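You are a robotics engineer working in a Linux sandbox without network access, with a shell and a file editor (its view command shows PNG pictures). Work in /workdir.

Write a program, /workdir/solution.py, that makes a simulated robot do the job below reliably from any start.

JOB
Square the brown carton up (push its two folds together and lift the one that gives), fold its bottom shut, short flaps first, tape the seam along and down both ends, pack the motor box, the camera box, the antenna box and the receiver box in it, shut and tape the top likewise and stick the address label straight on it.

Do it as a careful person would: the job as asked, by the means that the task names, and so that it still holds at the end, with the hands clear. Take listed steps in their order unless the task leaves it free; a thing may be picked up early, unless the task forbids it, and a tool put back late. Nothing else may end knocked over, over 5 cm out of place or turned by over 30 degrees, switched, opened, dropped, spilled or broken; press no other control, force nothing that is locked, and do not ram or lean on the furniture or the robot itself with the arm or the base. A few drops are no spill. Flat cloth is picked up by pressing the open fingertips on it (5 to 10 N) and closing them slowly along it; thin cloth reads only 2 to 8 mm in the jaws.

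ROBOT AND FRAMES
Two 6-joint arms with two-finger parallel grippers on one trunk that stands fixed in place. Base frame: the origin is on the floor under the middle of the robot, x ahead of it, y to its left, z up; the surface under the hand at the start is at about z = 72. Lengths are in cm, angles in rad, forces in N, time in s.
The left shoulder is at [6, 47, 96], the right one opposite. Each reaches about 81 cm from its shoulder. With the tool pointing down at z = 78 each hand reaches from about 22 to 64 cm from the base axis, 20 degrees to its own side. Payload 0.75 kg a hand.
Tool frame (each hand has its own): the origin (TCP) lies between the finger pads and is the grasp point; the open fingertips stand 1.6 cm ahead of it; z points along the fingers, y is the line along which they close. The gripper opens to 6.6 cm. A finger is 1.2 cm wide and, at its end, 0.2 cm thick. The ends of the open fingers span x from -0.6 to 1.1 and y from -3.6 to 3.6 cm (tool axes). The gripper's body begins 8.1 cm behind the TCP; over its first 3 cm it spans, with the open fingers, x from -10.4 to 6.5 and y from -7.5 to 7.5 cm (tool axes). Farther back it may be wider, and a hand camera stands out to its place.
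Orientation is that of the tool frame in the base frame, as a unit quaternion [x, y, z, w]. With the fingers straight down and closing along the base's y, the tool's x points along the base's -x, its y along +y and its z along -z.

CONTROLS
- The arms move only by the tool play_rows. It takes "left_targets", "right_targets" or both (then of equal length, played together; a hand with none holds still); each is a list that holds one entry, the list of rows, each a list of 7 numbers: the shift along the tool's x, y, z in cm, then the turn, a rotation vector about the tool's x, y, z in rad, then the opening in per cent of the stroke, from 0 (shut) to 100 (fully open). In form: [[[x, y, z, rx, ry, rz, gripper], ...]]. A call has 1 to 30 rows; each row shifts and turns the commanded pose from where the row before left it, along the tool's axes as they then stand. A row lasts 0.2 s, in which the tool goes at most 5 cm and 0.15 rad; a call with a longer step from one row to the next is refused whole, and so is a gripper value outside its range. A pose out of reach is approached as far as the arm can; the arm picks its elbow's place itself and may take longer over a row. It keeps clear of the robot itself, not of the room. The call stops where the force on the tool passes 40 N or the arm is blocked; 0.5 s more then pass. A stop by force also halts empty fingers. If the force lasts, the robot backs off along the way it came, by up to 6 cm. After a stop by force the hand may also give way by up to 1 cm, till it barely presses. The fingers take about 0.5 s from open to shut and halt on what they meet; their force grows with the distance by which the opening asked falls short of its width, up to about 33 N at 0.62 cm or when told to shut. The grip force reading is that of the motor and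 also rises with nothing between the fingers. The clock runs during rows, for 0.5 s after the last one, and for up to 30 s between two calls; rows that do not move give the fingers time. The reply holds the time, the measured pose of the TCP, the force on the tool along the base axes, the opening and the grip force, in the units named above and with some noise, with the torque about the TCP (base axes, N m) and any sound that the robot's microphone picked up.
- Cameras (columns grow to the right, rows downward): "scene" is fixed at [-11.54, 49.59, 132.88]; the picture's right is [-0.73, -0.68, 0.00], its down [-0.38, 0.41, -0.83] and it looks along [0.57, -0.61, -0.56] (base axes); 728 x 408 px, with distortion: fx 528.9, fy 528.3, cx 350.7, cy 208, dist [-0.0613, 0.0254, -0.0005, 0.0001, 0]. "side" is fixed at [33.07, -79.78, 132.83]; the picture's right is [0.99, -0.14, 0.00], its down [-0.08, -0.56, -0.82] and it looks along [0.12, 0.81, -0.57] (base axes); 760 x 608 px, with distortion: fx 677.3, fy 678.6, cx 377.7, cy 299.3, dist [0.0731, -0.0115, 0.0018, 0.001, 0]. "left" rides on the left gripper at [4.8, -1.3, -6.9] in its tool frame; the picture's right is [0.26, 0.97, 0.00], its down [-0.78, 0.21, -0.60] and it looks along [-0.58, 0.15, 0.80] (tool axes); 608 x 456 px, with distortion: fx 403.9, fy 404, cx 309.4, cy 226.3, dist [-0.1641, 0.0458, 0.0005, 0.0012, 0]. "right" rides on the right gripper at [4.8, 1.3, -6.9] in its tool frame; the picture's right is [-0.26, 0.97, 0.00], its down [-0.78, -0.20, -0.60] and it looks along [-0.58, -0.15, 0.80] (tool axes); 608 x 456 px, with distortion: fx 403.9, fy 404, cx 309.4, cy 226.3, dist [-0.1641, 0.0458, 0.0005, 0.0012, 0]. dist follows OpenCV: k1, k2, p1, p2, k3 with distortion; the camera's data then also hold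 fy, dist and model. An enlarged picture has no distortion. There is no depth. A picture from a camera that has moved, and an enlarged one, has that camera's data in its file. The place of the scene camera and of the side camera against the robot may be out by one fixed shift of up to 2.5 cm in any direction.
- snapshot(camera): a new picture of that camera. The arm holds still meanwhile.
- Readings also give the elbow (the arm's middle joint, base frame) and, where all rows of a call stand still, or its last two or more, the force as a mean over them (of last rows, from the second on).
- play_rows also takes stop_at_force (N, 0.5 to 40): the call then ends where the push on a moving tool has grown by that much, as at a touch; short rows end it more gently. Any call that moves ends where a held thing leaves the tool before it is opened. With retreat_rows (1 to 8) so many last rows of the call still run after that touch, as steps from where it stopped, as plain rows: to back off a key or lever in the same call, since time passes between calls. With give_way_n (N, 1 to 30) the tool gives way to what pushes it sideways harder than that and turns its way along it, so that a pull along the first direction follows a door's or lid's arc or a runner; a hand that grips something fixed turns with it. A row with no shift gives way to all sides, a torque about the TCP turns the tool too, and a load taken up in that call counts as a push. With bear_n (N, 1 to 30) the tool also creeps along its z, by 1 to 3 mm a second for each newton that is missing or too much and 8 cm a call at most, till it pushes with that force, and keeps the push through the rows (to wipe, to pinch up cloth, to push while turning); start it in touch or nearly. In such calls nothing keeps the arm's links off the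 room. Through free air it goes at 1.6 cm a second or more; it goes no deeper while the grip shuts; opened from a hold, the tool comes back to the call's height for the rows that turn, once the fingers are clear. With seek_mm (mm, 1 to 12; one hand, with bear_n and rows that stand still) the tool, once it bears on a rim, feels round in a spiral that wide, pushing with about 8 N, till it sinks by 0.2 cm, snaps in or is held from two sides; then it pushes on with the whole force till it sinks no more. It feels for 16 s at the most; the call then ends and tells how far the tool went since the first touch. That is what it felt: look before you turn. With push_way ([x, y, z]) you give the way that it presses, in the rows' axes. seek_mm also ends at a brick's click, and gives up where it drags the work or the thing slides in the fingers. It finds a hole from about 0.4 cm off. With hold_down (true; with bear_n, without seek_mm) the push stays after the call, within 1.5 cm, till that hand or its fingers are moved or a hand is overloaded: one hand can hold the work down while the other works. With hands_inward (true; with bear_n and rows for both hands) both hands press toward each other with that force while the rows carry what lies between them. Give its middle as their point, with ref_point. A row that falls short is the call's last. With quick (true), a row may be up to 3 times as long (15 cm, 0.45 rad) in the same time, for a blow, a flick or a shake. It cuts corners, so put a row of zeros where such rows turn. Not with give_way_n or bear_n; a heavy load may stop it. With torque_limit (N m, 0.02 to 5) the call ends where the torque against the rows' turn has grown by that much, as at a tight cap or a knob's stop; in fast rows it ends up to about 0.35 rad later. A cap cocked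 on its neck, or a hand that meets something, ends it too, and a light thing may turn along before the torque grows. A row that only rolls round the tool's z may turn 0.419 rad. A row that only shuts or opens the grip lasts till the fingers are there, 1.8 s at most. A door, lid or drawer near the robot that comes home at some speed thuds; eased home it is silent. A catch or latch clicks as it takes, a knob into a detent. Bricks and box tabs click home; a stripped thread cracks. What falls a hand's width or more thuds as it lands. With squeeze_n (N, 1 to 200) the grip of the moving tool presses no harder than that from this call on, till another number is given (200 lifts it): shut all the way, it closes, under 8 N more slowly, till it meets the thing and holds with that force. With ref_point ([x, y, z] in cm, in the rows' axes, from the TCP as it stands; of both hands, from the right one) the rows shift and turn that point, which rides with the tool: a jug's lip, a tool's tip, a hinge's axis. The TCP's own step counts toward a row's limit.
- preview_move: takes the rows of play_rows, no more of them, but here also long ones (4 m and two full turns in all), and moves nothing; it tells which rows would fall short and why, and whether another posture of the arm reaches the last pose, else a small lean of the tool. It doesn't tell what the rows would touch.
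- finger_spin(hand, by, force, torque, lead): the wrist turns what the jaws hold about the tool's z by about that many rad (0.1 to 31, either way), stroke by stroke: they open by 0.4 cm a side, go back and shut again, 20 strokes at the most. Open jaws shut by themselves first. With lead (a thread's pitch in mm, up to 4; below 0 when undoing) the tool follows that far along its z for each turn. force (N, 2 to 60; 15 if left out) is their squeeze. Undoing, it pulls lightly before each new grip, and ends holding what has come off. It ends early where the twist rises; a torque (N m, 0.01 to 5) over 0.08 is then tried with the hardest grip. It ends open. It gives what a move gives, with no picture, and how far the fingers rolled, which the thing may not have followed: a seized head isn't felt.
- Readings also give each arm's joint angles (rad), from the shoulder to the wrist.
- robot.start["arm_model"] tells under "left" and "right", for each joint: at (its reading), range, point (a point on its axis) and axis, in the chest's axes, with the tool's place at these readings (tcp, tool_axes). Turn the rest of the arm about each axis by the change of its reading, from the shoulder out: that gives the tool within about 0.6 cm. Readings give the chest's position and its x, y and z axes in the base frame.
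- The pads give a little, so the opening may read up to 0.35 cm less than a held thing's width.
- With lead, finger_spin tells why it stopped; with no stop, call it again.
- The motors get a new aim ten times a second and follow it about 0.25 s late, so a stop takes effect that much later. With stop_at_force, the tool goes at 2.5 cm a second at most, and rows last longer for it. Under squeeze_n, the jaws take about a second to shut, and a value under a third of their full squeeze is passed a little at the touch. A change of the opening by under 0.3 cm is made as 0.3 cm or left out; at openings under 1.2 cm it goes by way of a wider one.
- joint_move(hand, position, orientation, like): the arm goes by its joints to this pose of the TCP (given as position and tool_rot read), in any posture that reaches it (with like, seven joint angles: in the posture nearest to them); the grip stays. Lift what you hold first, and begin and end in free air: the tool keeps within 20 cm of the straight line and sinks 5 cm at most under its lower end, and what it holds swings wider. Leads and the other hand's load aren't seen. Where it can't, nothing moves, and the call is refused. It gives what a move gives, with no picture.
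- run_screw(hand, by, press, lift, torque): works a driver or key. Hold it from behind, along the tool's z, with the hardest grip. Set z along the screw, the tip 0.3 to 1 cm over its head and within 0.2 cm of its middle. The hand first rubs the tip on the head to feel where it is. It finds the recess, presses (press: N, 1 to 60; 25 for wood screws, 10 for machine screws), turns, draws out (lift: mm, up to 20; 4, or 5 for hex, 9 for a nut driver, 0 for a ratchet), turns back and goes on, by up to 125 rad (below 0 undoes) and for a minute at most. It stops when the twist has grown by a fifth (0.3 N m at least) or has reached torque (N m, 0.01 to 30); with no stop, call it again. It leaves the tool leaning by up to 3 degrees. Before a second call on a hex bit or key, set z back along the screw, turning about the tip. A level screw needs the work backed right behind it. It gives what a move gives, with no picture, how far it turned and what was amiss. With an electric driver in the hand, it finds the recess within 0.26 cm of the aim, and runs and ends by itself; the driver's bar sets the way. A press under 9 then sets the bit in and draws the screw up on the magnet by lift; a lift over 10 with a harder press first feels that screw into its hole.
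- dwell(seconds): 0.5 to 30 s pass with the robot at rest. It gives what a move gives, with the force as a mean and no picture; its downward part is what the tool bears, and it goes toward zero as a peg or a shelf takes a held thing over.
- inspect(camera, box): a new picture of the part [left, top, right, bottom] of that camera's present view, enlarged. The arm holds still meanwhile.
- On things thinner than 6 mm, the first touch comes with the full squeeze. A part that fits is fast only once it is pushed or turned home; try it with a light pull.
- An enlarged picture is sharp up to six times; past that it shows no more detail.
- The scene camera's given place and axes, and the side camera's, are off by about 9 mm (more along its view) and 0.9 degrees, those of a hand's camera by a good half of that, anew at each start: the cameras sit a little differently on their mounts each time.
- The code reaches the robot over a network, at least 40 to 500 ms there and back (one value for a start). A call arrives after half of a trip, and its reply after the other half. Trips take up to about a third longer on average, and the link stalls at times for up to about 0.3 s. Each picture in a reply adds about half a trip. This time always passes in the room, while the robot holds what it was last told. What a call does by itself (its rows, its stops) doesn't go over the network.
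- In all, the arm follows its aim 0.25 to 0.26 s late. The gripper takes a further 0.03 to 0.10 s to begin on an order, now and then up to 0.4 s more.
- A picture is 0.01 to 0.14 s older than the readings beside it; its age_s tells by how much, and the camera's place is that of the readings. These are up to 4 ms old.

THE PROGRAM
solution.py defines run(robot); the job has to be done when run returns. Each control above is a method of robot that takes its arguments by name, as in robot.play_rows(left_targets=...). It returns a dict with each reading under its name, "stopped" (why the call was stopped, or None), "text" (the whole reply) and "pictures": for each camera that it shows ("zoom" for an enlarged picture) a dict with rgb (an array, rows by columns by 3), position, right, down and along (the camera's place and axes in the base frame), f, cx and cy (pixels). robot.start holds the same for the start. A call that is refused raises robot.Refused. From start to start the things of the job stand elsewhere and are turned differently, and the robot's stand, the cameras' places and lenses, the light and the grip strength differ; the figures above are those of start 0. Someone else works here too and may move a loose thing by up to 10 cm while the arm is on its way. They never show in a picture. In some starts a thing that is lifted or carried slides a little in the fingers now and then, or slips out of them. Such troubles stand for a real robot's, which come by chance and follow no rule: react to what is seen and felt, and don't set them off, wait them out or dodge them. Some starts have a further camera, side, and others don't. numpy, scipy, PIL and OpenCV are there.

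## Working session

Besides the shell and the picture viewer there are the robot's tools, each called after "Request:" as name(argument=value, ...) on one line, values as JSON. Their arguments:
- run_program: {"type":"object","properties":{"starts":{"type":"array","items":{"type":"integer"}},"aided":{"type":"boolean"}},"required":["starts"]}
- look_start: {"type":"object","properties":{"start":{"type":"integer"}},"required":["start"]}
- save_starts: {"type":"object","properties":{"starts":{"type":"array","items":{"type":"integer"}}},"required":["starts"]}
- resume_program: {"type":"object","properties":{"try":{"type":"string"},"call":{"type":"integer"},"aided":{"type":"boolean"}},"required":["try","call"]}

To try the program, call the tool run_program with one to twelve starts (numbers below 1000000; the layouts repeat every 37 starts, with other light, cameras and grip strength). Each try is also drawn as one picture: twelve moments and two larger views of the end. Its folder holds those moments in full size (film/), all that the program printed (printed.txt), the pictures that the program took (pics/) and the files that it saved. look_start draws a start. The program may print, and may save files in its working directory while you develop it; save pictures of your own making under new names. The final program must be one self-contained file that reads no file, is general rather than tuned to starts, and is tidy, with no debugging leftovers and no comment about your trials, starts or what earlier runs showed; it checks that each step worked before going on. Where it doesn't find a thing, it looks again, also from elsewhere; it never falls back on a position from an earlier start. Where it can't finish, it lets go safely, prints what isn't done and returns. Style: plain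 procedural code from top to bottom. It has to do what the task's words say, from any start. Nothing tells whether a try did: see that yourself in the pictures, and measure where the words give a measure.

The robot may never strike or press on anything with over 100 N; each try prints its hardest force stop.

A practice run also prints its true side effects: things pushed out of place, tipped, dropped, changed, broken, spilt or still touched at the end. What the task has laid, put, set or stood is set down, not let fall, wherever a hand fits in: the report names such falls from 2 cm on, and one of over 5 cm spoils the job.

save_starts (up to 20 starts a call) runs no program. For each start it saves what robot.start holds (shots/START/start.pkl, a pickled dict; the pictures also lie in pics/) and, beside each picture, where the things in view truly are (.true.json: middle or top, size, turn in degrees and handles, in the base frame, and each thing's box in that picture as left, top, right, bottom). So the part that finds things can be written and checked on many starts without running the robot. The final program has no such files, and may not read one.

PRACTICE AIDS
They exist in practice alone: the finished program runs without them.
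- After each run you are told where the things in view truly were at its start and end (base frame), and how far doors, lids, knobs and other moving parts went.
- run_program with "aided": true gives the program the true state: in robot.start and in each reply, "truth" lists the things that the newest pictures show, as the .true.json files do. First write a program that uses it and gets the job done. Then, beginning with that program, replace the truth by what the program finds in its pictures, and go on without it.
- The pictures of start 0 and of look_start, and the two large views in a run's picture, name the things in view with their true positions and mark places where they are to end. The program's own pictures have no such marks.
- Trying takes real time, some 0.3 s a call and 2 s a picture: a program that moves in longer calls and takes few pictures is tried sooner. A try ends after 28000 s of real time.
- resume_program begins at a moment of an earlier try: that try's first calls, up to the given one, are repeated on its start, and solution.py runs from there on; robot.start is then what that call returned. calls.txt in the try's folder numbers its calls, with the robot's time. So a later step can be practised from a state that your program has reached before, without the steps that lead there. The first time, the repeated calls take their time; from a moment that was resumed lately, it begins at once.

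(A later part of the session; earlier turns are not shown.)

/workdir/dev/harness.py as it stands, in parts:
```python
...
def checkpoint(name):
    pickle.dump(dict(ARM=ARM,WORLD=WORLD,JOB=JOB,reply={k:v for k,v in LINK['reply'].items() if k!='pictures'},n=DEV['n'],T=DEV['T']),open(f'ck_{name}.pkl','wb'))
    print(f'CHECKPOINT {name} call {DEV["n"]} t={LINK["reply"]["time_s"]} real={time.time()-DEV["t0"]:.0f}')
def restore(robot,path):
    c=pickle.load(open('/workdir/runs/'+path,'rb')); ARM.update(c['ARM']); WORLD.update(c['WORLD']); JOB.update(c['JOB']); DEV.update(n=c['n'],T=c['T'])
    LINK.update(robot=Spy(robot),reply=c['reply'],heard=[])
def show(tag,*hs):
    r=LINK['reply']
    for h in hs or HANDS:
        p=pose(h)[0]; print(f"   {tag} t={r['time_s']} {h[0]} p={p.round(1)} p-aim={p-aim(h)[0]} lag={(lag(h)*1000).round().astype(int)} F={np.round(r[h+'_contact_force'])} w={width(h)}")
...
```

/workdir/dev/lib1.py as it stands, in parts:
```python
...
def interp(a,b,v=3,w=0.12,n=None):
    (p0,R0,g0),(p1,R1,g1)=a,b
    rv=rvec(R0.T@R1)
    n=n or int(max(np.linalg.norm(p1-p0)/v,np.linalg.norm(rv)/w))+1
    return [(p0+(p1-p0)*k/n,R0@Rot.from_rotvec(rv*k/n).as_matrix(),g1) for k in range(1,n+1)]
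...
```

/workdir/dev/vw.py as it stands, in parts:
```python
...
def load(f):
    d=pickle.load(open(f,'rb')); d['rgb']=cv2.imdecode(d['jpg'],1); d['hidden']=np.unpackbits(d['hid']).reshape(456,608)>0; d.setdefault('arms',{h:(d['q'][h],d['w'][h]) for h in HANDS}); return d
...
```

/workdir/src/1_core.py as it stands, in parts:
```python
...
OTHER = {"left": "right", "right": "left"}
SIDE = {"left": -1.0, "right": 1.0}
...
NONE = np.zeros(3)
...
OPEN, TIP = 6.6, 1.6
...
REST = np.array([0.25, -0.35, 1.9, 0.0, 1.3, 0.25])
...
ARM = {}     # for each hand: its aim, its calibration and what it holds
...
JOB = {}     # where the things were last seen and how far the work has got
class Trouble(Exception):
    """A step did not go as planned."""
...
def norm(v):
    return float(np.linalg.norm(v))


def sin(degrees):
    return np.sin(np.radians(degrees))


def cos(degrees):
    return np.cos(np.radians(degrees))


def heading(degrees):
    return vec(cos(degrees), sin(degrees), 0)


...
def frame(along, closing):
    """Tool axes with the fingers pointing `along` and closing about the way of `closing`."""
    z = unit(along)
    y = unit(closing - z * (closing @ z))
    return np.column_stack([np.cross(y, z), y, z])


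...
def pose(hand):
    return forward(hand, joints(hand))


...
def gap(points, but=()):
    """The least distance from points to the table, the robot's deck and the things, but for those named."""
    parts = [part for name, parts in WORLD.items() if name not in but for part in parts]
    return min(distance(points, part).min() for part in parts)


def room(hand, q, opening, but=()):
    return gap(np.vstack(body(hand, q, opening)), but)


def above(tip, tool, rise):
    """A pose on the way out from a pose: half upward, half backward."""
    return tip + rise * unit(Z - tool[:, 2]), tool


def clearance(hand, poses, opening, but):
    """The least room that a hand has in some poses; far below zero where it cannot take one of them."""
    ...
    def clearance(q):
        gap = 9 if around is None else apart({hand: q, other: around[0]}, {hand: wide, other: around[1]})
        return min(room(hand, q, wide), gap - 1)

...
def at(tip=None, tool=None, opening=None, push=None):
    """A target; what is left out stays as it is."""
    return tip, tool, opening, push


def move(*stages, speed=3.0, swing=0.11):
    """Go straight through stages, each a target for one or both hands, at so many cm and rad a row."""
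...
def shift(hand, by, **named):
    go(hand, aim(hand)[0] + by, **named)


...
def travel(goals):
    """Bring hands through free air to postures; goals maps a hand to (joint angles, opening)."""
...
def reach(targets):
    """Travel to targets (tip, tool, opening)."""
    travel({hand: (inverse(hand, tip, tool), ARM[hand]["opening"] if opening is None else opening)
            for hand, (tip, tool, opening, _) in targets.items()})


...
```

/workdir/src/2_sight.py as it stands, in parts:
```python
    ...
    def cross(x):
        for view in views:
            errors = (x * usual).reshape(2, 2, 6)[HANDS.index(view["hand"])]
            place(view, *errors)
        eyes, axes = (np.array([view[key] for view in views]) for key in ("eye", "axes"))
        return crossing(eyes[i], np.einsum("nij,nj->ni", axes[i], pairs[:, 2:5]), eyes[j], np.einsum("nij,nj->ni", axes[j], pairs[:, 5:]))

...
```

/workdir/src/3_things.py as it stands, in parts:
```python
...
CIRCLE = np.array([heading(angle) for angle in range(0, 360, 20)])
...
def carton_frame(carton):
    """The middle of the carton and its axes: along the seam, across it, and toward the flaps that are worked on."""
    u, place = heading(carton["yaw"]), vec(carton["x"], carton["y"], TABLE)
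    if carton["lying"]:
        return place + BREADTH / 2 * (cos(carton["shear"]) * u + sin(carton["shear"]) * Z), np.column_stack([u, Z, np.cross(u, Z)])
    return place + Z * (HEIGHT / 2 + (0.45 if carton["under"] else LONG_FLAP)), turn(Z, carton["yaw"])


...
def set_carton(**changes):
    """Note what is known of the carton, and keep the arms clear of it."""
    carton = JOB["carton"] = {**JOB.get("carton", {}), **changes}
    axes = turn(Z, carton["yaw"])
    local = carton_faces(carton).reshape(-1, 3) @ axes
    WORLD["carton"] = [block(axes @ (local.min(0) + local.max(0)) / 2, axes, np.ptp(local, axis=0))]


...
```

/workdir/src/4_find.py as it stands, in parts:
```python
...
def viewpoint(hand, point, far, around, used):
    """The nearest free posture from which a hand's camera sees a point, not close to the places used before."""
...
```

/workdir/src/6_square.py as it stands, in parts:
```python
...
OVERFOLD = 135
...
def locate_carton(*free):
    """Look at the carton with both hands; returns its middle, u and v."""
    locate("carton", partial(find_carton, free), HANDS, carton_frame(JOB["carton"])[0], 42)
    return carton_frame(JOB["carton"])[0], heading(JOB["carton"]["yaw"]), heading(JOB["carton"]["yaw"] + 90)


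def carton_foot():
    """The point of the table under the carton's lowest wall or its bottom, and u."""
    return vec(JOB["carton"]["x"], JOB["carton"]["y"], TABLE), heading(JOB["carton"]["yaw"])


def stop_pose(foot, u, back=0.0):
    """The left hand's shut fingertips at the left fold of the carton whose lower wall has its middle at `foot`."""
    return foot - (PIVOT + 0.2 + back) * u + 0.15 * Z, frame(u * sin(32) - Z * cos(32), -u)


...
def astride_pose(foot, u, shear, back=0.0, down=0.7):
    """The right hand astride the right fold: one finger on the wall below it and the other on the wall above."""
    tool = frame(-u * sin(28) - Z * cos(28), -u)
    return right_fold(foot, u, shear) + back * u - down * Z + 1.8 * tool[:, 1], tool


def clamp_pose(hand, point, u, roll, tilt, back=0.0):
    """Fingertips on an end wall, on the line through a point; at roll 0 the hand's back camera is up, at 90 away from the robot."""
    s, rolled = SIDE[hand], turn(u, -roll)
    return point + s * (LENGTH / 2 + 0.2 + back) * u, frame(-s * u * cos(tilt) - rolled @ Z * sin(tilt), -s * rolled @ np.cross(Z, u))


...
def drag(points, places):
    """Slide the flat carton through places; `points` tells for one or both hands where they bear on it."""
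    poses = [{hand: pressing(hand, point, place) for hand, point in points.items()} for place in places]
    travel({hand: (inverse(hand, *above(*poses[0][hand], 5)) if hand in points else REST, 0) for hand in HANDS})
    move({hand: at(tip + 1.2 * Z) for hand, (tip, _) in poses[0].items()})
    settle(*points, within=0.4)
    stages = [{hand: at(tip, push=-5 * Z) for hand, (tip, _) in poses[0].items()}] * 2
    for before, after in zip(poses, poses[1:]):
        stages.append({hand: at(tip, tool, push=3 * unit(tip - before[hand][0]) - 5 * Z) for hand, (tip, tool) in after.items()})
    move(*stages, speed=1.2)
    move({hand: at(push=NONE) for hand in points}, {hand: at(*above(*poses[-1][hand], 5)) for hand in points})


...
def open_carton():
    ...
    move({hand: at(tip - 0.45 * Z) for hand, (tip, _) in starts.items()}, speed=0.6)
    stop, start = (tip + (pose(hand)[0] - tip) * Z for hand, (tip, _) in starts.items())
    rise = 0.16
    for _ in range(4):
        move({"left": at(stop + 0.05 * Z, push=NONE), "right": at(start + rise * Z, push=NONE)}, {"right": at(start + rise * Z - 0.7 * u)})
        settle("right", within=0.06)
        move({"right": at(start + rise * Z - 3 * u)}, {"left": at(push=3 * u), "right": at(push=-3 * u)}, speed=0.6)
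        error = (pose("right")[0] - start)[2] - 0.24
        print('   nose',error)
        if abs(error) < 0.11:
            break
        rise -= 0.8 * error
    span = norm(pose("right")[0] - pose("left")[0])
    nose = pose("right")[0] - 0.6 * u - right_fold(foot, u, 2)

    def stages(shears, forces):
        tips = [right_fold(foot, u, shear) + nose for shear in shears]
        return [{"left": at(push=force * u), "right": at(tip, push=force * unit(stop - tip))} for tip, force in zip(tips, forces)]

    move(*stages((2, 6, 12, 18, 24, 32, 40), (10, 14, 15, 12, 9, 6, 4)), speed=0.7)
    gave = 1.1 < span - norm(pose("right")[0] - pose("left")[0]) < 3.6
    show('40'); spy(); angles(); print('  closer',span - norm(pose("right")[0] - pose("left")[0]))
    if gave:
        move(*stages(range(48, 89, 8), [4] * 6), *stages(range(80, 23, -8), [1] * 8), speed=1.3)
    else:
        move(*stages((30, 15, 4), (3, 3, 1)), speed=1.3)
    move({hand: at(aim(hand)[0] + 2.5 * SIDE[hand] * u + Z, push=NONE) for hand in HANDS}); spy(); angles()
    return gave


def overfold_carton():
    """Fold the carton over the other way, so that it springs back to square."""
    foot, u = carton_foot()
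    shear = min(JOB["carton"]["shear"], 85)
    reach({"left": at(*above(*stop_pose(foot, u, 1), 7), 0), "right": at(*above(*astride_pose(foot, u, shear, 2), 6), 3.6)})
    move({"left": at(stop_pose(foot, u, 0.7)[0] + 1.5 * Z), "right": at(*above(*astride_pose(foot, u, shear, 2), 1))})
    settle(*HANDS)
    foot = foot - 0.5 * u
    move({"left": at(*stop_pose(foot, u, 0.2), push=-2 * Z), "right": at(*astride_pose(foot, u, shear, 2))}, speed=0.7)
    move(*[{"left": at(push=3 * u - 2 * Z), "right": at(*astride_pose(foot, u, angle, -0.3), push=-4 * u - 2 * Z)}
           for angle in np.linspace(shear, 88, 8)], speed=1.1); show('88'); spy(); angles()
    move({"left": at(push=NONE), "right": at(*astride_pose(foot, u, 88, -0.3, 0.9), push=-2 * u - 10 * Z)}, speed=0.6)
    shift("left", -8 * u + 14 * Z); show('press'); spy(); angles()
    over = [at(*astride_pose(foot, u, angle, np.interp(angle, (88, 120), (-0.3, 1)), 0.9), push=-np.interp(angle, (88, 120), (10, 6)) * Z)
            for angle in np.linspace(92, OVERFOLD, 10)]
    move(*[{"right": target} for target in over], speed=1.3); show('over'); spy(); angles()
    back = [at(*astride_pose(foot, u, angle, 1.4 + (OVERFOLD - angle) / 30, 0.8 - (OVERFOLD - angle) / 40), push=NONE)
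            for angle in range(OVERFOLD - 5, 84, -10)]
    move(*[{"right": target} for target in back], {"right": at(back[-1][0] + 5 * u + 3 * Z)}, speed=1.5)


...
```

```bash
cd /workdir && cat dev/mk dev/harness.py dev/m4.py dev/sv.py dev/mock.py
```

```text
#!/bin/bash
cd /workdir; (for f in src/[0-9]*.py; do cat $f; done; if [ -n "$1" ]; then cat dev/harness.py "$@"; fi) > solution.py; python3 -c "import ast;ast.parse(open('solution.py').read())"; date +%H:%M:%S


# ================= development harness
import pickle, time, traceback
np.set_printoptions(precision=2,suppress=True,linewidth=200)
DEV=dict(T={},n=0,views=[],fresh={},t0=time.time())
def _note(r):
    DEV['fresh']={t['name']:t for t in r.get('truth') or []}
    for n,t in DEV['fresh'].items(): DEV['T'][n]=dict(t,at=r.get('time_s',LINK.get('reply',{}).get('time_s',0)))
class Spy:
    def __init__(s,robot): s.robot=robot; s.start=robot.start; s.Refused=robot.Refused; _note(robot.start)
    def __getattr__(s,name):
        f=getattr(s.robot,name)
        def g(**k):
            DEV['n']+=1; r=f(**k); _note(r)
            for l in r.get('text','').split('\n'):
                if l.startswith('heard'): print('     ',r.get('time_s'),l[:90])
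            if r.get('stopped'): print('     ',r['time_s'],'STOP',r['stopped'])
            return r
        return g
_picture=picture
def picture(hand):
    v=_picture(hand)
    d={k:x for k,x in v.items() if k in('hand','lens','read','eye','axes','arms')}
    d.update(jpg=cv2.imencode('.png',v['rgb'])[1],hid=np.packbits(v['hidden']),truth=dict(DEV['T']),fresh=list(DEV['fresh']),t=LINK['reply']['time_s'],n=DEV['n'],
             q={h:read_joints(h) for h in HANDS},w={h:width(h) for h in HANDS},ARM={h:dict(ARM[h]) for h in HANDS},WORLD=dict(WORLD),tag=DEV.get('tag'),job={k:x for k,x in JOB.items()})
    pickle.dump(d,open('view_%04d.pkl'%DEV['n'],'wb'))
    return v
def checkpoint(name):
    pickle.dump(dict(ARM=ARM,WORLD=WORLD,JOB=JOB,reply={k:v for k,v in LINK['reply'].items() if k!='pictures'},n=DEV['n'],T=DEV['T']),open(f'ck_{name}.pkl','wb'))
    print(f'CHECKPOINT {name} call {DEV["n"]} t={LINK["reply"]["time_s"]} real={time.time()-DEV["t0"]:.0f}')
def restore(robot,path):
    c=pickle.load(open('/workdir/runs/'+path,'rb')); ARM.update(c['ARM']); WORLD.update(c['WORLD']); JOB.update(c['JOB']); DEV.update(n=c['n'],T=c['T'])
    LINK.update(robot=Spy(robot),reply=c['reply'],heard=[])
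def show(tag,*hs):
    r=LINK['reply']
    for h in hs or HANDS:
        p=pose(h)[0]; print(f"   {tag} t={r['time_s']} {h[0]} p={p.round(1)} p-aim={p-aim(h)[0]} lag={(lag(h)*1000).round().astype(int)} F={np.round(r[h+'_contact_force'])} w={width(h)}")
def spy(cam='scene'):
    LINK['robot'].snapshot(camera=cam)
def angles():
    T=DEV['T']; ab={'left':'L','right':'R','front':'F','back':'B','bottom':'b','top':'t','wall':'W','flap':''}; now=LINK['reply']['time_s']
    c=T.get('brown carton',{})
    print('   carton',c.get('centre'),c.get('yaw'),c.get('tilt'),' '.join(''.join(ab[w] for w in n.split()[2:])+('=%g' if t['at']>=now-0.5 else '~%g')%t['now'] for n,t in sorted(T.items()) if 'now' in t and n.startswith('brown')))
def now(): return LINK['reply']['time_s']
def _watch(fn,key,truth,period,off=lambda t:0,dyaw=0):
    f=globals()[fn]
    def g(*a):
        t0=time.process_time(); ok=f(*a); k=key or a[0]; t=DEV['T'].get(truth or k)
        if not ok: print('    ',now(),fn,k,'NOT FOUND q=%.2f'%DEV.get('q',9))
        elif t: print('    ',now(),k,'err',(JOB[k][0]-t['centre']-off(t))[:2].round(1),'yaw %.1f'%wrap(JOB[k][1]-t['yaw']-dyaw,90 if k=='motor box' else period),'q=%.2f'%DEV.get('q',9),'cpu %.1f'%(time.process_time()-t0),'' if (truth or k) in DEV['fresh'] else '(old)')
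        return ok
    globals()[fn]=g
_fit=fit
def fit(*a,**k):
    r=_fit(*a,**k); DEV['q']=r[1]; return r
_watch('find_box',None,None,180); _watch('find_flat_carton','flat carton','brown carton',360,lambda t:7.6*heading(t['yaw']))
_watch('find_label','label','address label',360,dyaw=90); _watch('find_gun','gun','red tape gun',360)
_fc=find_carton
def find_carton(*a):
    t0=time.process_time(); ok=_fc(*a); c=JOB['carton']; t=DEV['T'].get('brown carton'); m,ax=carton_frame(c); e=''
    if t and 'brown carton' in DEV['fresh']:
        fronts=[m+sg*(BREADTH/2-0.18)*(ax@heading(c['shear'])) for sg in(1,-1)]; e=min((f-t['centre'] for f in fronts),key=norm).round(1); e=f"err {e} yaw {wrap(c['yaw']-t['yaw'],180):.1f}"
    print('    ',now(),'carton','' if ok else 'NOT FOUND',' '.join('%s %.1f'%(k,c[k]) for k in('x','y','yaw',*a[0])),e,'q=%.2f cpu %.1f'%(DEV['q'],time.process_time()-t0)); return ok
def run(robot):
    try: main(robot)
    except Exception: traceback.print_exc(file=__import__('sys').stdout)
    print('END t',LINK['reply']['time_s'],'calls',DEV['n'],'real %.0f'%(time.time()-DEV['t0']))
def main(robot):
    restore(robot,'068_start0/ck_squared.pkl')
    travel({'left':(REST,0)})
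    for f,sp in ((3,0.6),(8,1.5),(14,1.5),(20,1.5)):
      try:
        spy(); c=DEV['T']['brown carton']; foot,u=vec(*c['centre'][:2],TABLE),heading(c['yaw']); shear=DEV['T']['brown carton left wall']['now']
        set_carton(x=foot[0],y=foot[1],yaw=c['yaw'],shear=shear)
        reach({"right": at(*above(*astride_pose(foot, u, shear, 1.5), 4), 3.6)})
        move({"right": at(*astride_pose(foot, u, shear, 0.6, 0))},{"right": at(*astride_pose(foot, u, shear, 0.3, 0.5), push=-8 * Z)}, speed=0.8)
        over = [at(*astride_pose(foot, u, angle, np.interp(angle, (88, 120), (0, 1)), 0.5), push=-np.interp(angle, (88, 120), (8, 3)) * Z) for angle in np.linspace(shear, OVERFOLD, 10)]
        move(*[{"right": target} for target in over],{'right':at(push=-f*Z)}, speed=1.3); show('over','right'); spy(); angles()
        back = [at(*astride_pose(foot, u, angle, 1.4 + (OVERFOLD - angle) / 30, 0.8 - (OVERFOLD - angle) / 40), push=NONE) for angle in range(OVERFOLD - 5, 84, -10)]
        move(*[{"right": target} for target in back], speed=sp); spy(); angles()
        move({"right": at(back[-1][0] + 5 * u + 3 * Z)}, speed=1.5); spy(); angles()
      except Trouble: show('stop'); shift('right',10*Z)
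#!/usr/bin/env python3
"sv.py RUN [first [count [step]]] : recorded views with the WORLD of the following view drawn in"
from vw import *
run=glob.glob('/workdir/runs/'+sys.argv[1]+'*')[0]; fs=sorted(glob.glob(run+'/view_*.pkl')); a=[int(x) for x in sys.argv[2:]]+[None]*3
V=[load(f) for f in fs]; idx=list(range(len(V))); idx=idx[a[0]:] if a[0] is None or a[0]<=0 else [i for i in idx if V[i]['n']>=a[0]]; idx=idx[::a[2]][:a[1] or 12]; ims=[]
for i in idx:
    v=V[i]; im=v['rgb'].copy(); im[v['hidden']]=im[v['hidden']]*0.6+np.array([0,0,50]); W=next((w for w in V[i+1:] if w['t']>v['t']),v)['WORLD']
    if not os.environ.get('RAW'):
      for n,ps in W.items():
        if n not in('table','deck','unseen'):
            for p in ps: outline(im,v,corners(p))
    else: im=v['rgb'].copy()
    cv2.putText(im,'%d %s t%s'%(v['n'],v['hand'][0],v['t']),(4,22),0,0.8,(255,255,0),2); ims.append(im)
sheet(ims,min(len(ims),4 if len(ims)>6 else 3 if len(ims)>4 or len(ims)==3 else 2),400 if len(ims)>6 else 500)
#!/usr/bin/env python3
"kinematic dry run of solution.py: mock.py START [ck.pkl]"
import sys,os,runpy,pickle,json,glob,copy,numpy as np
from scipy.spatial.transform import Rotation as Rot
sys.path.insert(0,'/workdir/dev'); import lib1 as L
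s=sys.argv[1]; os.makedirs('/tmp/mock',exist_ok=True); os.chdir('/tmp/mock')
class Refused(Exception): pass
class Robot:
    Refused=Refused
    def __init__(s_):
        s_.start=pickle.load(open(f'/workdir/shots/{s}/start.pkl','rb'))
        s_.r={k:v for k,v in s_.start.items() if k not in('pictures','truth')}; s_.r['pictures']={}; s_.r['text']=''; s_.n=0
        if len(sys.argv)>2: s_.r=pickle.load(open('/workdir/runs/'+sys.argv[2],'rb'))['reply']; s_.r.pop('truth',0)
        s_.P={h:L.read_pose(h,s_.r) for h in L.HANDS}
    def play_rows(s_,**kw):
        r=s_.r=copy.deepcopy(s_.r); s_.n+=1; r['stopped']=None
        for h in L.HANDS:
            rows=kw.get(h+'_targets')
            if not rows: continue
            p,R=s_.P[h]; q=L.joints(h,r); assert len(rows[0])<=30
            for x in rows[0]:
                x=np.array(x); assert np.linalg.norm(x[:3])<=5 and np.linalg.norm(x[3:6])<=0.15,x
                p=p+R@x[:3]; R=R@Rot.from_rotvec(x[3:6]).as_matrix(); q2=L.ik(h,p,R,q)
                if q2 is None: print('MOCK: out of reach',h,p); continue
                if np.abs(q2-q).max()>0.45: print('MOCK: joint jump',h,q,q2)
                q=q2
            s_.P[h]=(p,R); r[h+'_position']=list(p); r[h+'_tool_rot']=list(Rot.from_matrix(R).as_quat()); r[h+'_joint angles']=list(np.insert(q,2,0)); r[h+'_width']=x[6]*.066
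            n=len(rows[0])
        r['time_s']=round(r['time_s']+0.2*n+0.7,1); return r
    def snapshot(s_,camera): return dict(text='',stopped=None,pictures={camera:s_.start['pictures'].get(camera)})
    def dwell(s_,seconds): return s_.r
R=Robot(); runpy.run_path('/workdir/solution.py')['run'](R); print('MOCK OK',R.n,'calls',R.r['time_s'],'s')
```

```bash
cd /workdir && wc -c dev/e18.py dev/e21.py dev/e22.py dev/e26.py dev/e31.py dev/e37.py; cat dev/e22.py dev/e26.py dev/e31.py dev/e37.py
```

```text
1304 dev/e18.py
1225 dev/e21.py
2023 dev/e22.py
1356 dev/e26.py
2012 dev/e31.py
1159 dev/e37.py
9079 total
def main(robot):
    restore(robot,'032_start18/ck_pinched.pkl')
    M,u,v=standing(); F0={h:np.zeros(3) for h in HANDS}
    M2=A(38,-11,M[2]); dy=-105-np.degrees(np.arctan2(u[1],u[0])); c0={h:pose(h) for h in HANDS}
    def carry(k,up): 
        Q=rot(Z,dy*k); return {h:(M+(M2-M)*k+Q@(c0[h][0]-M)+up*Z,Q@c0[h][1],None) for h in HANDS}
    both([carry(0,0)],F=F0); both([carry(0,1)]+[carry(k,1) for k in (.25,.5,.75,1)],v=1); look(); both([carry(1,0)],v=0.5,learn=True); settle(*HANDS); show('set'); look()
    M,u,v=standing()
    both([{h:(S['cmd'][h][0]-SIDE[h]*1.5*u+1*Z,None,80) for h in HANDS}]*2); both([{h:(S['cmd'][h][0]+12*Z-5*v,None,80) for h in HANDS}],v=1.5); look()
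    M,u,v=standing(); top=M+5.55*Z
    az=np.radians(50); d=v*np.sin(az)+u*np.cos(az); yl=v*np.cos(az)-u*np.sin(az)
    RL=frame(d-Z,-yl); RR=frame(-u-Z,v)
    if RL[2,0]>0: RL=frame(d-Z,yl)
    def left(tip): return (tipgo(tip-3.3*yl,RL),RL,100)
    def at(th,r=4.5,gap=0,up=0):
        out={}; F={}; x=np.radians(th)
        for h in HANDS:
            s=SIDE[h]; f=Z*np.cos(x)-s*v*np.sin(x); n=s*v*np.cos(x)+Z*np.sin(x)
            tip=top+s*7.65*v+r*f+(0.3+gap)*n+up*Z
            out[h]=left(tip) if s<0 else (tipgo(tip,RR),RR,0)
            F[h]=-n*0.26*np.radians(0.425*max(th,0)+5.4)/r*100*(th>-5)
        return out,F
    x=at(-15,gap=2,up=7)[0]; both([{h:(S['cmd'][h][0]+SIDE[h]*8*u,None,None) for h in HANDS}]); jmove({h:(x[h][0]+SIDE[h]*8*u,*x[h][1:]) for h in HANDS}); both([x],learn=True); both([at(-15,gap=1.5)[0]],learn=True); settle(*HANDS); show('pre'); look()
    last=-20
    for th in (45,90):
        P,F=zip(*[at(x) for x in np.arange(last+5,th+1,5.)]); follow(P,F); show('at%d'%th); look(); last=th
    checkpoint('longs')
    both([{'left':left(top-3*v+0.9*Z),'right':(S['cmd']['right'][0]+3*u,None,None)}],v=1); look()
    move({'left':[left(top+2.1*v+0.9*Z),left(top+2.1*v+0.2*Z)]},v=0.7,F={'left':-8*Z}); show('over'); look()
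    shift('right',6*u+8*Z,F={'right':0*Z}); show('held'); look()
    checkpoint('held')
def main(robot):
    restore(robot,'036_start18/ck_cut.pkl'); S['at']={'right':ROLLER}
    M,u,v=standing(); top=M+5.5*Z; F0={h:np.zeros(3) for h in HANDS}
    def G(a,z,lean): return gunpose(top+a*u+z*Z,u,lean)
    def see(tag,cam='scene'):
        say(); zoom(cam,top+(11 if cam=='scene' else 0)*u,14); P,l=roller_truth(u); d=P-top; print(tag,'roller u %.2f v %.2f z %.2f lean %.0f'%(d@u,d@v,d[2],l),S['T']['brown carton']['centre'],A(S['r']['right_contact_force']).round(),S['r']['right_width'])
    move({'right':[G(15,4,30),G(2,3,22)]},learn=True); see('above','side')
    move({'right':[G(2,1.2,22)]},v=0.4,F={'right':-7*Z}); see('down','side')
    for a in (5,8,11.3): move({'right':[G(a,1.2,22+a)]},v=0.7); see('roll','side')
    for ph in (45,90):
        x=np.radians(ph); n=np.sin(x)*u+np.cos(x)*Z
        move({'right':[G(11.3+1.2*np.sin(x),1.2*np.cos(x),33+0.37*ph)]},v=0.7,w=0.05,F={'right':-6*n}); see('ph%d'%ph)
    for z in (-1.5,-3,-4.5,-6):
        move({'right':[G(12.5,z,66)]},v=0.5); see('z')
    checkpoint('tab')
    for lean in (50,40,30,20):
        a=np.radians(90-lean); out=max(0,-1.15*np.cos(a)+2.6*np.sin(a)-1.2)
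        move({'right':[G(12.5+out,-6,lean)]},v=0.7,w=0.04,F={'right':-3*u}); see('lean%d'%lean)
    for a in (15,17,19,21,23): move({'right':[G(a,-6,30)]},v=0.7,F={'right':0*u}); see('off')
    checkpoint('cut')
def main(robot):
    restore(robot,'037_start18/ck_cut.pkl'); S['at']={}; hear(); F0={h:np.zeros(3) for h in HANDS}
    gu=rot(Z,5)@A(1,0,0); gv=np.cross(Z,gu); c=A(43.9,-42.8,0)
    R=frame(-Z,gv); H=c-9.4*gu-1.6*gv
    go('left',pose('left')[0]+4*Z,F={'left':0*Z},v=1); shift('left',A(0,22,6))
    piv=H+24.8*gu+72.5*Z; d=H+74.9*Z-piv
    shift('right',10*Z); go('right',piv+rot(gv,88)@d+A(-5,0,7),R,learn=True); look(); gun()
    go('right',piv+rot(gv,88)@d+A(-5,0,2),R,v=1); look(); gun(); show('low','right')
    for a in (70,45,20,0):
        go('right',piv+rot(gv,a)@d*0.98+A(-5*a/88,0,0),v=1.5); look(); gun(); show('a%d'%a,'right')
    hold('right',70); shift('right',15*Z); look(); gun()
    checkpoint('gunback')
    for h in HANDS: S['bias'][h]*=0
    C=A(41,-10,86)
    for k,(half,goal) in enumerate(((11.37,135),(7.83,135),(11.37,90))):
        M,u,w=box3(); n=u if half>10 else w; n=n*np.sign(n[1]); n[2]=0; M[2]=86; a0=np.degrees(np.arctan2(n[1],n[0]))
        jmove(tips(M+9*Z,n,half,4),learn=True); both([tips(M,n,half,2.5)],learn=True); settle(*HANDS)
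        both([tips(M,n,half)],v=0.6); both([tips(M,n,half)]*2,F=squeeze(n,4)); show('clamp')
        ks=np.linspace(0,1,int(abs(goal-a0)/4)+2)[1:]; ns=[azv(a0+(goal-a0)*x) for x in ks]
        follow([tips(M+(C-M)*x,n,half) for x,n in zip(ks,ns)],[squeeze(n,4) for n in ns]); n=ns[-1]; show('turned')
        both([tips(C,n,half,3)],v=1,F=F0); both([tips(C+9*Z,n,half,4)])
    M,u,w=box3(); checkpoint('turned')
    n=u*np.sign(u[1]); M[2]=80.8; half=11.37
    jmove(tips(M+9*Z,n,half,4,-25),learn=True); both([tips(M,n,half,2.5,-25)],learn=True); settle(*HANDS)
    both([tips(M,n,half,0,-25)],v=0.6); both([tips(M,n,half,0,-25)]*2,F=squeeze(n,4)); show('clamp')
    both([tips(M+6*Z,n,half,0,-25)],v=1); box3()
    for r in (5,35,70): both([tips(M+6*Z,n,half,0,r)]); box3()
    both([tips(M+0.3*Z,n,half,0,50)],v=0.7); box3()
    both([tips(M+0.3*Z,n,half,3,50)],v=1,F=F0); both([tips(M+12*Z,n,half,5)]); box3()
    checkpoint('flipped')
def main(robot):
    c0=pickle.load(open('/workdir/runs/048_start18/ck_laid.pkl','rb'))
    init(robot,OFF18); S['T']=c0['T']; S['pics']=c0['pics']; S['at']={}; hear(); S['g']={'left':0,'right':0}
    move({h:[(S['cmd'][h][0]+A(0,-8*SIDE[h],5),None,0)] for h in HANDS})
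    M,u,w=box3(); n=u*np.sign(u[1]); n[2]=0; P=M-3.8*Z; f=4
    jmove(tips(P+20*Z,n,11.37,4,90,45),learn=True); jmove(tips(P+8*Z,n,11.37,3,90,15),learn=True); both([tips(P,n,11.37,2,90,10)],learn=True); settle(*HANDS)
    both([tips(P,n,11.37,0,90,10)],v=0.5); both([tips(P,n,11.37,0,90,10)]*4,F=squeeze(n,f)); show('clamp'); box3()
    checkpoint('clamped')
    both([tips(P+4*Z,n,11.37,0,90,10),tips(P+10*Z,n,11.37,0,110,10)],v=1.5); show('lift'); box3()
    for r in (150,190,230,270):
        both([tips(P+10*Z,n,11.37,0,r,10)],w=0.1); show(r); box3()
    P[2]=72+5.5+3.8
    both([tips(P+1*Z,n,11.37,0,270,10)],v=1.5); box3(); both([tips(P-0.2*Z,n,11.37,0,270,10)],v=0.5); show('down'); box3()
    both([tips(P-0.2*Z,n,11.37,0,270,10)]*3,F=squeeze(n,0)); both([tips(P,n,11.37,3,270,10),tips(P+14*Z,n,11.37,4,270,25)]); box3(); print(S['T']['address label'])
    checkpoint('flipped')
```

```bash
cd /workdir && cat dev/e18.py dev/e21.py; grep -n "def tips" -A8 dev/*.py | head -30; grep -n "def gunpose" -B2 -A10 dev/*.py | head -40; python3 - <<'E'
import json
print(json.dumps([t for t in json.load(open('shots/0/pics/000_scene.true.json'))],indent=0)[:100] if 0 else '')
E
ls shots/0 shots/0/pics; cat dev/ld.py
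```

```text
def hands(M,u,phi,t,gap=0,off=0.0,g=80):
    out={}
    for h in HANDS:
        s=SIDE[h]; Q=rot(u,phi); e=Q@Z; d=Q@np.cross(Z,u); a=np.radians(t)
        R=frame(-s*u*np.cos(a)-e*np.sin(a),-s*d)
        out[h]=(tipgo(M+s*(11.37+gap)*u+off*e,R),R,100 if s>0 else 0)
    return out
def run_(lst,**k): return move({h:[x[h] for x in lst] for h in HANDS},**k)
def main(robot):
    restore(robot,'022_start18/ck_free.pkl')
    o,u,v=carton(); M=o+7.85*Z; f=5; off=0.8
    jmove(hands(M+10*Z,u,0,30,4),learn=True); run_([hands(M,u,0,10,2,off)],learn=True); settle(*HANDS)
    run_([hands(M,u,0,10,0.4,off)],v=0.5); run_([hands(M,u,0,10,0.4,off)]*4,F={'left':f*u,'right':-f*u}); show('clamp'); look()
    run_([hands(M+8*Z,u,0,10,0.4,off)],v=1.5); show('lift'); look()
    M2=A(38,-4,84.6); u2=A(0,-1,0)
    for k0,k1 in ((0,0.5),(0.5,1)):
        run_([hands((M+8*Z)*(1-k)+(M2+3.3*Z)*k,unit(u*(1-k)+u2*k),-90*k,10-10*k,0.4,off) for k in np.linspace(k0,k1,6)[1:]],v=1.5,w=0.08,F={'left':f*u2,'right':-f*u2}); show('turn'); look()
    run_([hands(M2,u2,-90,0,0.4,off)],v=0.7); show('down'); look()
    run_([hands(M2,u2,-90,0,0.4,off)]*3,F={h:np.zeros(3) for h in HANDS}); run_([hands(M2,u2,-90,0,4,off),hands(M2+16*Z,u2,-90,0,5,off)]); look()
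    for n,t in S['T'].items():
        pass
    checkpoint('stood')
def main(robot):
    restore(robot,'028_start18/ck_stood.pkl')
    M,u,v=standing(); b=np.radians(25); R=frame(v*np.sin(b)-Z*np.cos(b),-u); r=4.8
    def at(th,gap=0,up=0):
        out={}; F={}; x=np.radians(th)
        inside=r*np.sin(x)-(0.3+gap)*np.cos(x); w=np.clip(inside+np.interp(th,[100,125],[1.6,0.3]),1.2,6.6) if th>90 else 6.6
        for h in HANDS:
            s=SIDE[h]; f=Z*np.cos(x)-s*u*np.sin(x); n=s*u*np.cos(x)+Z*np.sin(x)
            tip=M+s*11.2*u+5.25*Z+r*f+(0.3+gap)*n+3.5*v+up*Z
            out[h]=(tipgo(tip+s*u*w/2,R),R,w/6.6*100)
            N=0.5*np.radians(0.425*max(th,0)+5.4)/r*100*(th>-5)*(gap==0)
            F[h]=-N*(n if th<90 else Z*np.sin(x))
        return out,F
    jmove(at(-20,2,2)[0],learn=True); both([at(-20,1)[0]],learn=True); settle(*HANDS); show('pre'); look()
    last=-20
    for th in (45,95,125,145,168):
        P,F=zip(*[at(x) for x in np.arange(last+5,th+1,5.)]); follow(P,F); show('at%d'%th); look(); last=th
        if S['r']['stopped']: break
    checkpoint('pinched')
    both([{h:(None,None,70) for h in HANDS}]*3,F={h:np.zeros(3) for h in HANDS}); look()
    both([at(100,1)[0],at(60,3)[0]],v=1.5); look()
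    both([at(60,3,8)[0]]); look()
    checkpoint('shorts')
dev/lib1.py:283:def tips(M,n,half,gap=0,roll=0,t=40):
dev/lib1.py-284-    out={}; az=np.degrees(np.arctan2(n[1],n[0]))
dev/lib1.py-285-    for h in HANDS:
dev/lib1.py-286-        s=SIDE[h]; a=np.radians(90+(0.2 if s<0 else 0.5)*(az-90)); d=s*A(np.cos(a),np.sin(a),0)
dev/lib1.py-287-        z=d*np.cos(np.radians(t))-Z*np.sin(np.radians(t)); R=frame(z,np.cross(Z,d)); R=R if R[2,0]<0 else R@rz(np.pi)
dev/lib1.py-288-        R=R@rz(np.radians(s*roll))
dev/lib1.py-289-        out[h]=(tipgo(M-s*(half+0.3+gap)*n,R),R,0)
dev/lib1.py-290-    return out
dev/lib1.py-291-def azv(a): return A(np.cos(np.radians(a)),np.sin(np.radians(a)),0)
dev/lib1.py-238-    return play_q(Q,Fs=Fs,**k)
dev/lib1.py-239-ROLLER=A(-0.5,-3.45,25.7)
dev/lib1.py:240:def gunpose(P,u,lean,pitch=0):
dev/lib1.py-241-    v=np.cross(Z,u); R=rot(v,lean)@frame(-Z,-u)
dev/lib1.py-242-    return A(P)-R@ROLLER,R@ry(np.radians(pitch)),None
dev/lib1.py-243-def say():
dev/lib1.py-244-    t=S['r']['text']
dev/lib1.py-245-    for l in t.split('\n'):
dev/lib1.py-246-        if re.search('sound|heard|micro',l): print('   ',l[:200])
dev/lib1.py-247-def news():
dev/lib1.py-248-    k=S.setdefault('known',set())
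dev/lib1.py-249-    for n,t in S['T'].items():
dev/lib1.py-250-        if n not in k and 'tape' in n and n!='red tape gun': print('   NEW',t)

shots/0:
pics
start.pkl

shots/0/pics:
000_left.json
000_left.png
000_left.true.json
000_right.json
000_right.png
000_right.true.json
000_scene.json
000_scene.png
000_scene.true.json
000_side.json
000_side.png
000_side.true.json
"load the sources as one namespace: from ld import *"
import glob,pickle,json,sys,time
for _f in sorted(glob.glob('/workdir/src/[0-9]*.py')): exec(compile(open(_f).read(),_f,'exec'),globals())
np.set_printoptions(precision=2,suppress=True,linewidth=200)
def things(s):
    T={}
    for f in sorted(glob.glob(f'/workdir/shots/{s}/pics/*.true.json')):
        for t in json.load(open(f))['things']: T[t['name']]=t
    return T
class Still:
    def __init__(s,r): s.start=r
    def snapshot(s,camera): return s.start
```

View /workdir/start0/pics/000_side.png

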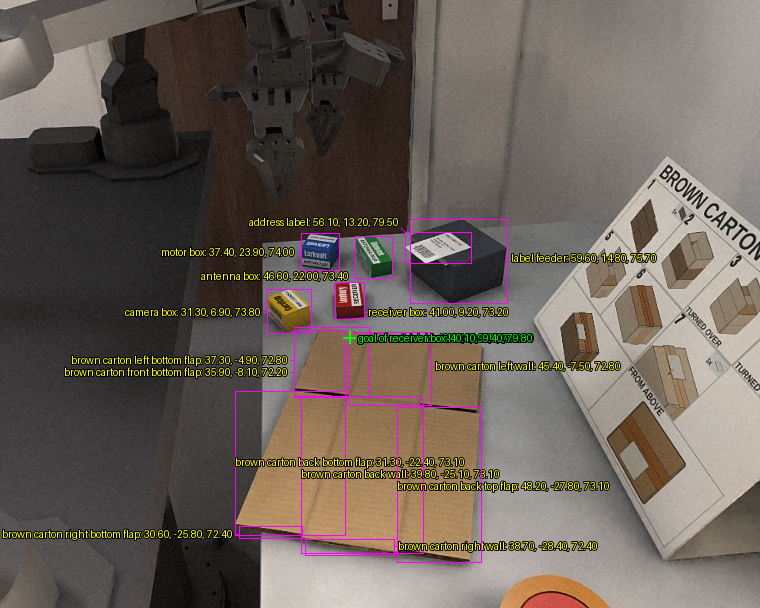

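```bash
cd /workdir && cp -r src bak/src_0410 && python3 - <<'E'
p='src/6_square.py'; s=open(p).read()
s=s.replace("        print('   nose',error)\n","")
s=s.replace("""    show('40'); spy(); angles(); print('  closer',span - norm(pose("right")[0] - pose("left")[0]))\n""","")
s=s.replace("for hand in HANDS}); spy(); angles()","for hand in HANDS})")
s=s[:s.index("def overfold_carton")]+'''def raise_carton():
    """Push the half-open carton upright against the left hand and bear down on it with the right."""
    (foot, u), shear = carton_foot(), JOB["carton"]["shear"]
    reach({"left": at(*above(*stop_pose(foot, u, 1), 7), 0), "right": at(*above(*astride_pose(foot, u, shear, 2), 6), 3.6)})
    move({"left": at(stop_pose(foot, u, 0.7)[0] + 1.5 * Z), "right": at(*above(*astride_pose(foot, u, shear, 2), 1))})
    settle(*HANDS)
    foot = foot - 0.5 * u
    move({"left": at(*stop_pose(foot, u, 0.2), push=-2 * Z), "right": at(*astride_pose(foot, u, shear, 2))}, speed=0.7)
    move(*[{"left": at(push=3 * u - 2 * Z), "right": at(*astride_pose(foot, u, angle, -0.3), push=-4 * u - 2 * Z)}
           for angle in np.linspace(shear, 88, 8)], speed=1.1)
    move({"left": at(push=NONE), "right": at(*astride_pose(foot, u, 88, -0.3, 0.9), push=-2 * u - 10 * Z)}, speed=0.6)
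    shift("left", -8 * u + 14 * Z)
    set_carton(x=foot[0], y=foot[1], shear=88)


def overfold_carton():
    """Fold the carton over the other way, so that it springs back nearer to square."""
    if JOB["carton"]["shear"] < 70:
        raise_carton()
    else:
        (foot, u), shear = carton_foot(), JOB["carton"]["shear"]
        reach({"right": at(*above(*astride_pose(foot, u, shear, 1.5), 4), 3.6)})
        move({"right": at(*astride_pose(foot, u, shear, 0.6, 0))}, {"right": at(*astride_pose(foot, u, shear, 0.3, 0.5), push=-8 * Z)}, speed=0.8)
    (foot, u), shear = carton_foot(), JOB["carton"]["shear"]
    over = [at(*astride_pose(foot, u, angle, np.interp(angle, (88, 120), (0, 1)), 0.6), push=-np.interp(angle, (88, 120), (9, 4)) * Z)
            for angle in np.linspace(shear + 3, OVERFOLD, 10)]
    back = [at(*astride_pose(foot, u, angle, 1.4 + (OVERFOLD - angle) / 30, 0.8 - (OVERFOLD - angle) / 40), push=NONE)
            for angle in range(OVERFOLD - 5, 84, -10)]
    move(*[{"right": target} for target in over + [at(push=-14 * Z)] + back + [at(back[-1][0] + 5 * u + 3 * Z)]], speed=1.4)
    set_carton(shear=85)


def square_up():
    for _ in range(9):
        locate_carton("shear")
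        if JOB["carton"]["shear"] > 87:
            return
        overfold_carton()
    raise Trouble("the carton does not stay square")


# ---------------------------------------------------------------- turning the carton

def choose_bench():
    """The place of the table where the standing carton and both hands have the most room."""
    u, options = -Y, []
    swept = np.vstack([(15.5 * CIRCLE + Z * z) @ frame(u, Z).T + 17 * Z for z in (-11.6, -6, 0, 6, 11.6)] + [14 * CIRCLE + Z * z for z in (1, 7)])
    for foot in (vec(x, y, TABLE) for x in np.arange(37, 42) for y in range(-17, -7)):
        rooms = [clearance(hand, [clamp_pose(hand, foot + rise * Z, u, roll, 0, back) for back in (0, 2.5)], OPEN, ("carton",))
                 for hand in HANDS for rise, roll in ((12.6, 90), (9.1, 75), (9, 255))]
        options.append((min(gap(foot + swept, ("table", "carton")), *rooms, 2.2) - 0.1 * abs(foot[0] - 39.5) - 0.05 * abs(foot[1] + 10), foot))
    JOB["bench"] = max(options, key=lambda option: option[0])[1]


def clamp(point, yaw, roll, tilt, back=0.0, force=0.0):
    u = heading(yaw)
    return {hand: at(*clamp_pose(hand, point, u, roll, tilt, back), push=-SIDE[hand] * force * u) for hand in HANDS}


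def roll_carton(start, end, height, openings, force):
    """Clamp the carton between the hands, roll it over at a height and set it down; start and end are (point, yaw, roll, tilt)."""
    def part_way(k, z):
        point, *angles = (a + (b - a) * k for a, b in zip(start, end))
        return vec(*point[:2], z), *angles

    reach({hand: at(tip + 5 * Z, tool, openings[hand]) for hand, (tip, tool, _, _) in clamp(*start, 3).items()})
    move(clamp(*start, 2))
    settle(*HANDS)
    move(clamp(*start, 0.2), *[clamp(*start, 0.2, force)] * 3, speed=0.6)
    lifted = [clamp(*part_way(k, height), 0.2, force) for k in np.linspace(0, 1, int(abs(end[2] - start[2]) / 10))]
    move(*lifted, clamp(*part_way(1, end[0][2] + 1.2), 0.2, force), speed=1.5, swing=0.09)
    move(*[clamp(*end, 0.2, force)] * 2, *[clamp(*end, 0.2)] * 2, clamp(*end, 1.5), speed=0.6)
    move(clamp(*end, 3), clamp(end[0] + 5 * Z, *end[1:], 3.5))


def stand_up():
    """Stand the carton on the bench with its bottom flaps up."""
    middle, _ = carton_frame(JOB["carton"])
    bench = JOB["bench"]
    roll_carton((middle + 0.8 * Z, JOB["carton"]["yaw"], 0, 10), (bench + vec(0.8, 0, 12.6), -90, 90, 0), 89, dict(left=0, right=OPEN), 5)
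    set_carton(x=bench[0], y=bench[1], yaw=-90, lying=False, shear=90)


# ---------------------------------------------------------------- the flaps

def flap_axes(outward, angle):
    """The way along a flap from its hinge and the normal of its outer face."""
    return Z * cos(angle) - outward * sin(angle), outward * cos(angle) + Z * sin(angle)


def spring(stiffness, angle, lever):
    """The force with which a flap that is folded for the first time pushes back."""
    return stiffness * np.radians(0.425 * abs(angle) + 5.4) / lever


def short_flap_stage(middle, u, angle, off=0.0, rise=0.0):
    """Each hand's inner finger on a short flap; past the level, the outer finger closes on the wall and pinches the fold."""
    v, stage = np.cross(Z, u), {}
    opening = OPEN if angle <= 90 else np.clip(4.8 * sin(angle) - 0.3 * cos(angle) + np.interp(angle, (100, 125), (1.6, 0.3)), 1.2, OPEN)
    force = spring(50, angle, 4.8) if angle > -5 and not off else 0
    for hand in HANDS:
        along, normal = flap_axes(SIDE[hand] * u, angle)
        tip = middle + SIDE[hand] * (11.2 + opening / 2) * u + 3.5 * v + (5.25 + rise) * Z + 4.8 * along + (0.3 + off) * normal
        stage[hand] = at(tip, frame(v * sin(25) - Z * cos(25), -u), opening, -force * (normal if angle < 90 else Z * sin(angle)))
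    return stage


def fold_short_flaps():
    """Fold both short flaps right in, so that they spring back to about level."""
    middle, u, _ = locate_carton()
    stage = partial(short_flap_stage, middle, u)
    reach(stage(-20, 2, 2))
    move(stage(-20, 1))
    settle(*HANDS)
    move(*[stage(angle) for angle in range(-17, 169, 5)])
    move(*[{hand: at(opening=4.6, push=NONE) for hand in HANDS}] * 3)
    move(stage(100, 1), stage(60, 3), stage(60, 3, 8), speed=1.5)
    set_carton(short=93)


def long_flap_stage(middle, u, angle, off=0.0, rise=0.0):
    """The left hand's shut fingertips on the near long flap and the right hand's on the far one."""
    v, stage = np.cross(Z, u), {}
    force = spring(26, angle, 4.5) if angle > -5 and not off else 0
    for hand in HANDS:
        along, normal = flap_axes(SIDE[hand] * v, angle)
        tip = middle + SIDE[hand] * 7.65 * v + (5.55 + rise) * Z + 4.5 * along + (0.3 + off) * normal
        stage[hand] = at(tip, frame(-SIDE[hand] * u - Z, SIDE[hand] * v), 0, -force * normal)
    return stage


def fold_long_flaps():
    """Fold both long flaps down on the short ones; they spring back half way."""
    middle, u, _ = locate_carton()
    stage = partial(long_flap_stage, middle, u)
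    reach({hand: at(tip + 3 * SIDE[hand] * u, tool, 0) for hand, (tip, tool, _, _) in stage(-15, 2, 7).items()})
    move(stage(-15, 1.5))
    settle(*HANDS)
    move(*[stage(angle) for angle in range(-15, 91, 5)])
    move(stage(70, 0.5), stage(40, 1), stage(40, 2, 5), speed=1.5)
    set_carton(long=46)
'''
open(p,'w').write(s)
E
cat > dev/m5.py <<'E'
def main(robot):
    restore(robot,'068_start0/ck_opened.pkl')
    overfold_carton(); square_up(); spy(); angles(); checkpoint('squared')
    t=time.process_time(); choose_bench(); print(JOB['bench'],time.process_time()-t)
    stand_up(); spy(); angles(); checkpoint('stood')
    fold_short_flaps(); spy(); angles(); checkpoint('shorts')
    fold_long_flaps(); spy(); angles(); checkpoint('longs')
    locate_carton('long')
E
cat >> dev/harness.py <<'E'
if __import__('os').getcwd()=='/tmp/mock':
    def locate(name,find,hands,point,far):
        postures={hand: ARM[hand]["q"] if hand in hands or ARM[hand]["load"] is not None else REST for hand in HANDS}
        for hand in hands:
            q,eye=viewpoint(hand,point,far,postures[OTHER[hand]],[])
            if q is None: print('MOCK: no viewpoint',name,hand)
            else: postures[hand]=q
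        travel({hand: (q, OPEN) for hand, q in postures.items() if ARM[hand]["load"] is None})
        if name=='carton' and JOB.get('carton',{}).get('shear',0)>80: set_carton(shear=90)
        return []
    def settle(*a,**k): pass
    def learn(hand): pass
    def spy(cam=0): pass
    def angles(): pass
    def check_hold(*a): pass
E
dev/mk dev/m5.py && time dev/mock.py 0 068_start0/ck_opened.pkl; ls runs | tail -3
```

```text
04:08:26
CHECKPOINT squared call 120 t=192.9 real=1
[39. -9. 72.] 1.2771251420000003
CHECKPOINT stood call 127 t=213.8 real=2
CHECKPOINT shorts call 134 t=235.3 real=3
CHECKPOINT longs call 139 t=250.6 real=3
END t 252.5 calls 140 real 4
MOCK OK 29 calls 252.5 s
067_start0
068_start0
069_start0
real	0m5.076s
user	0m4.726s
sys	0m0.202s
```

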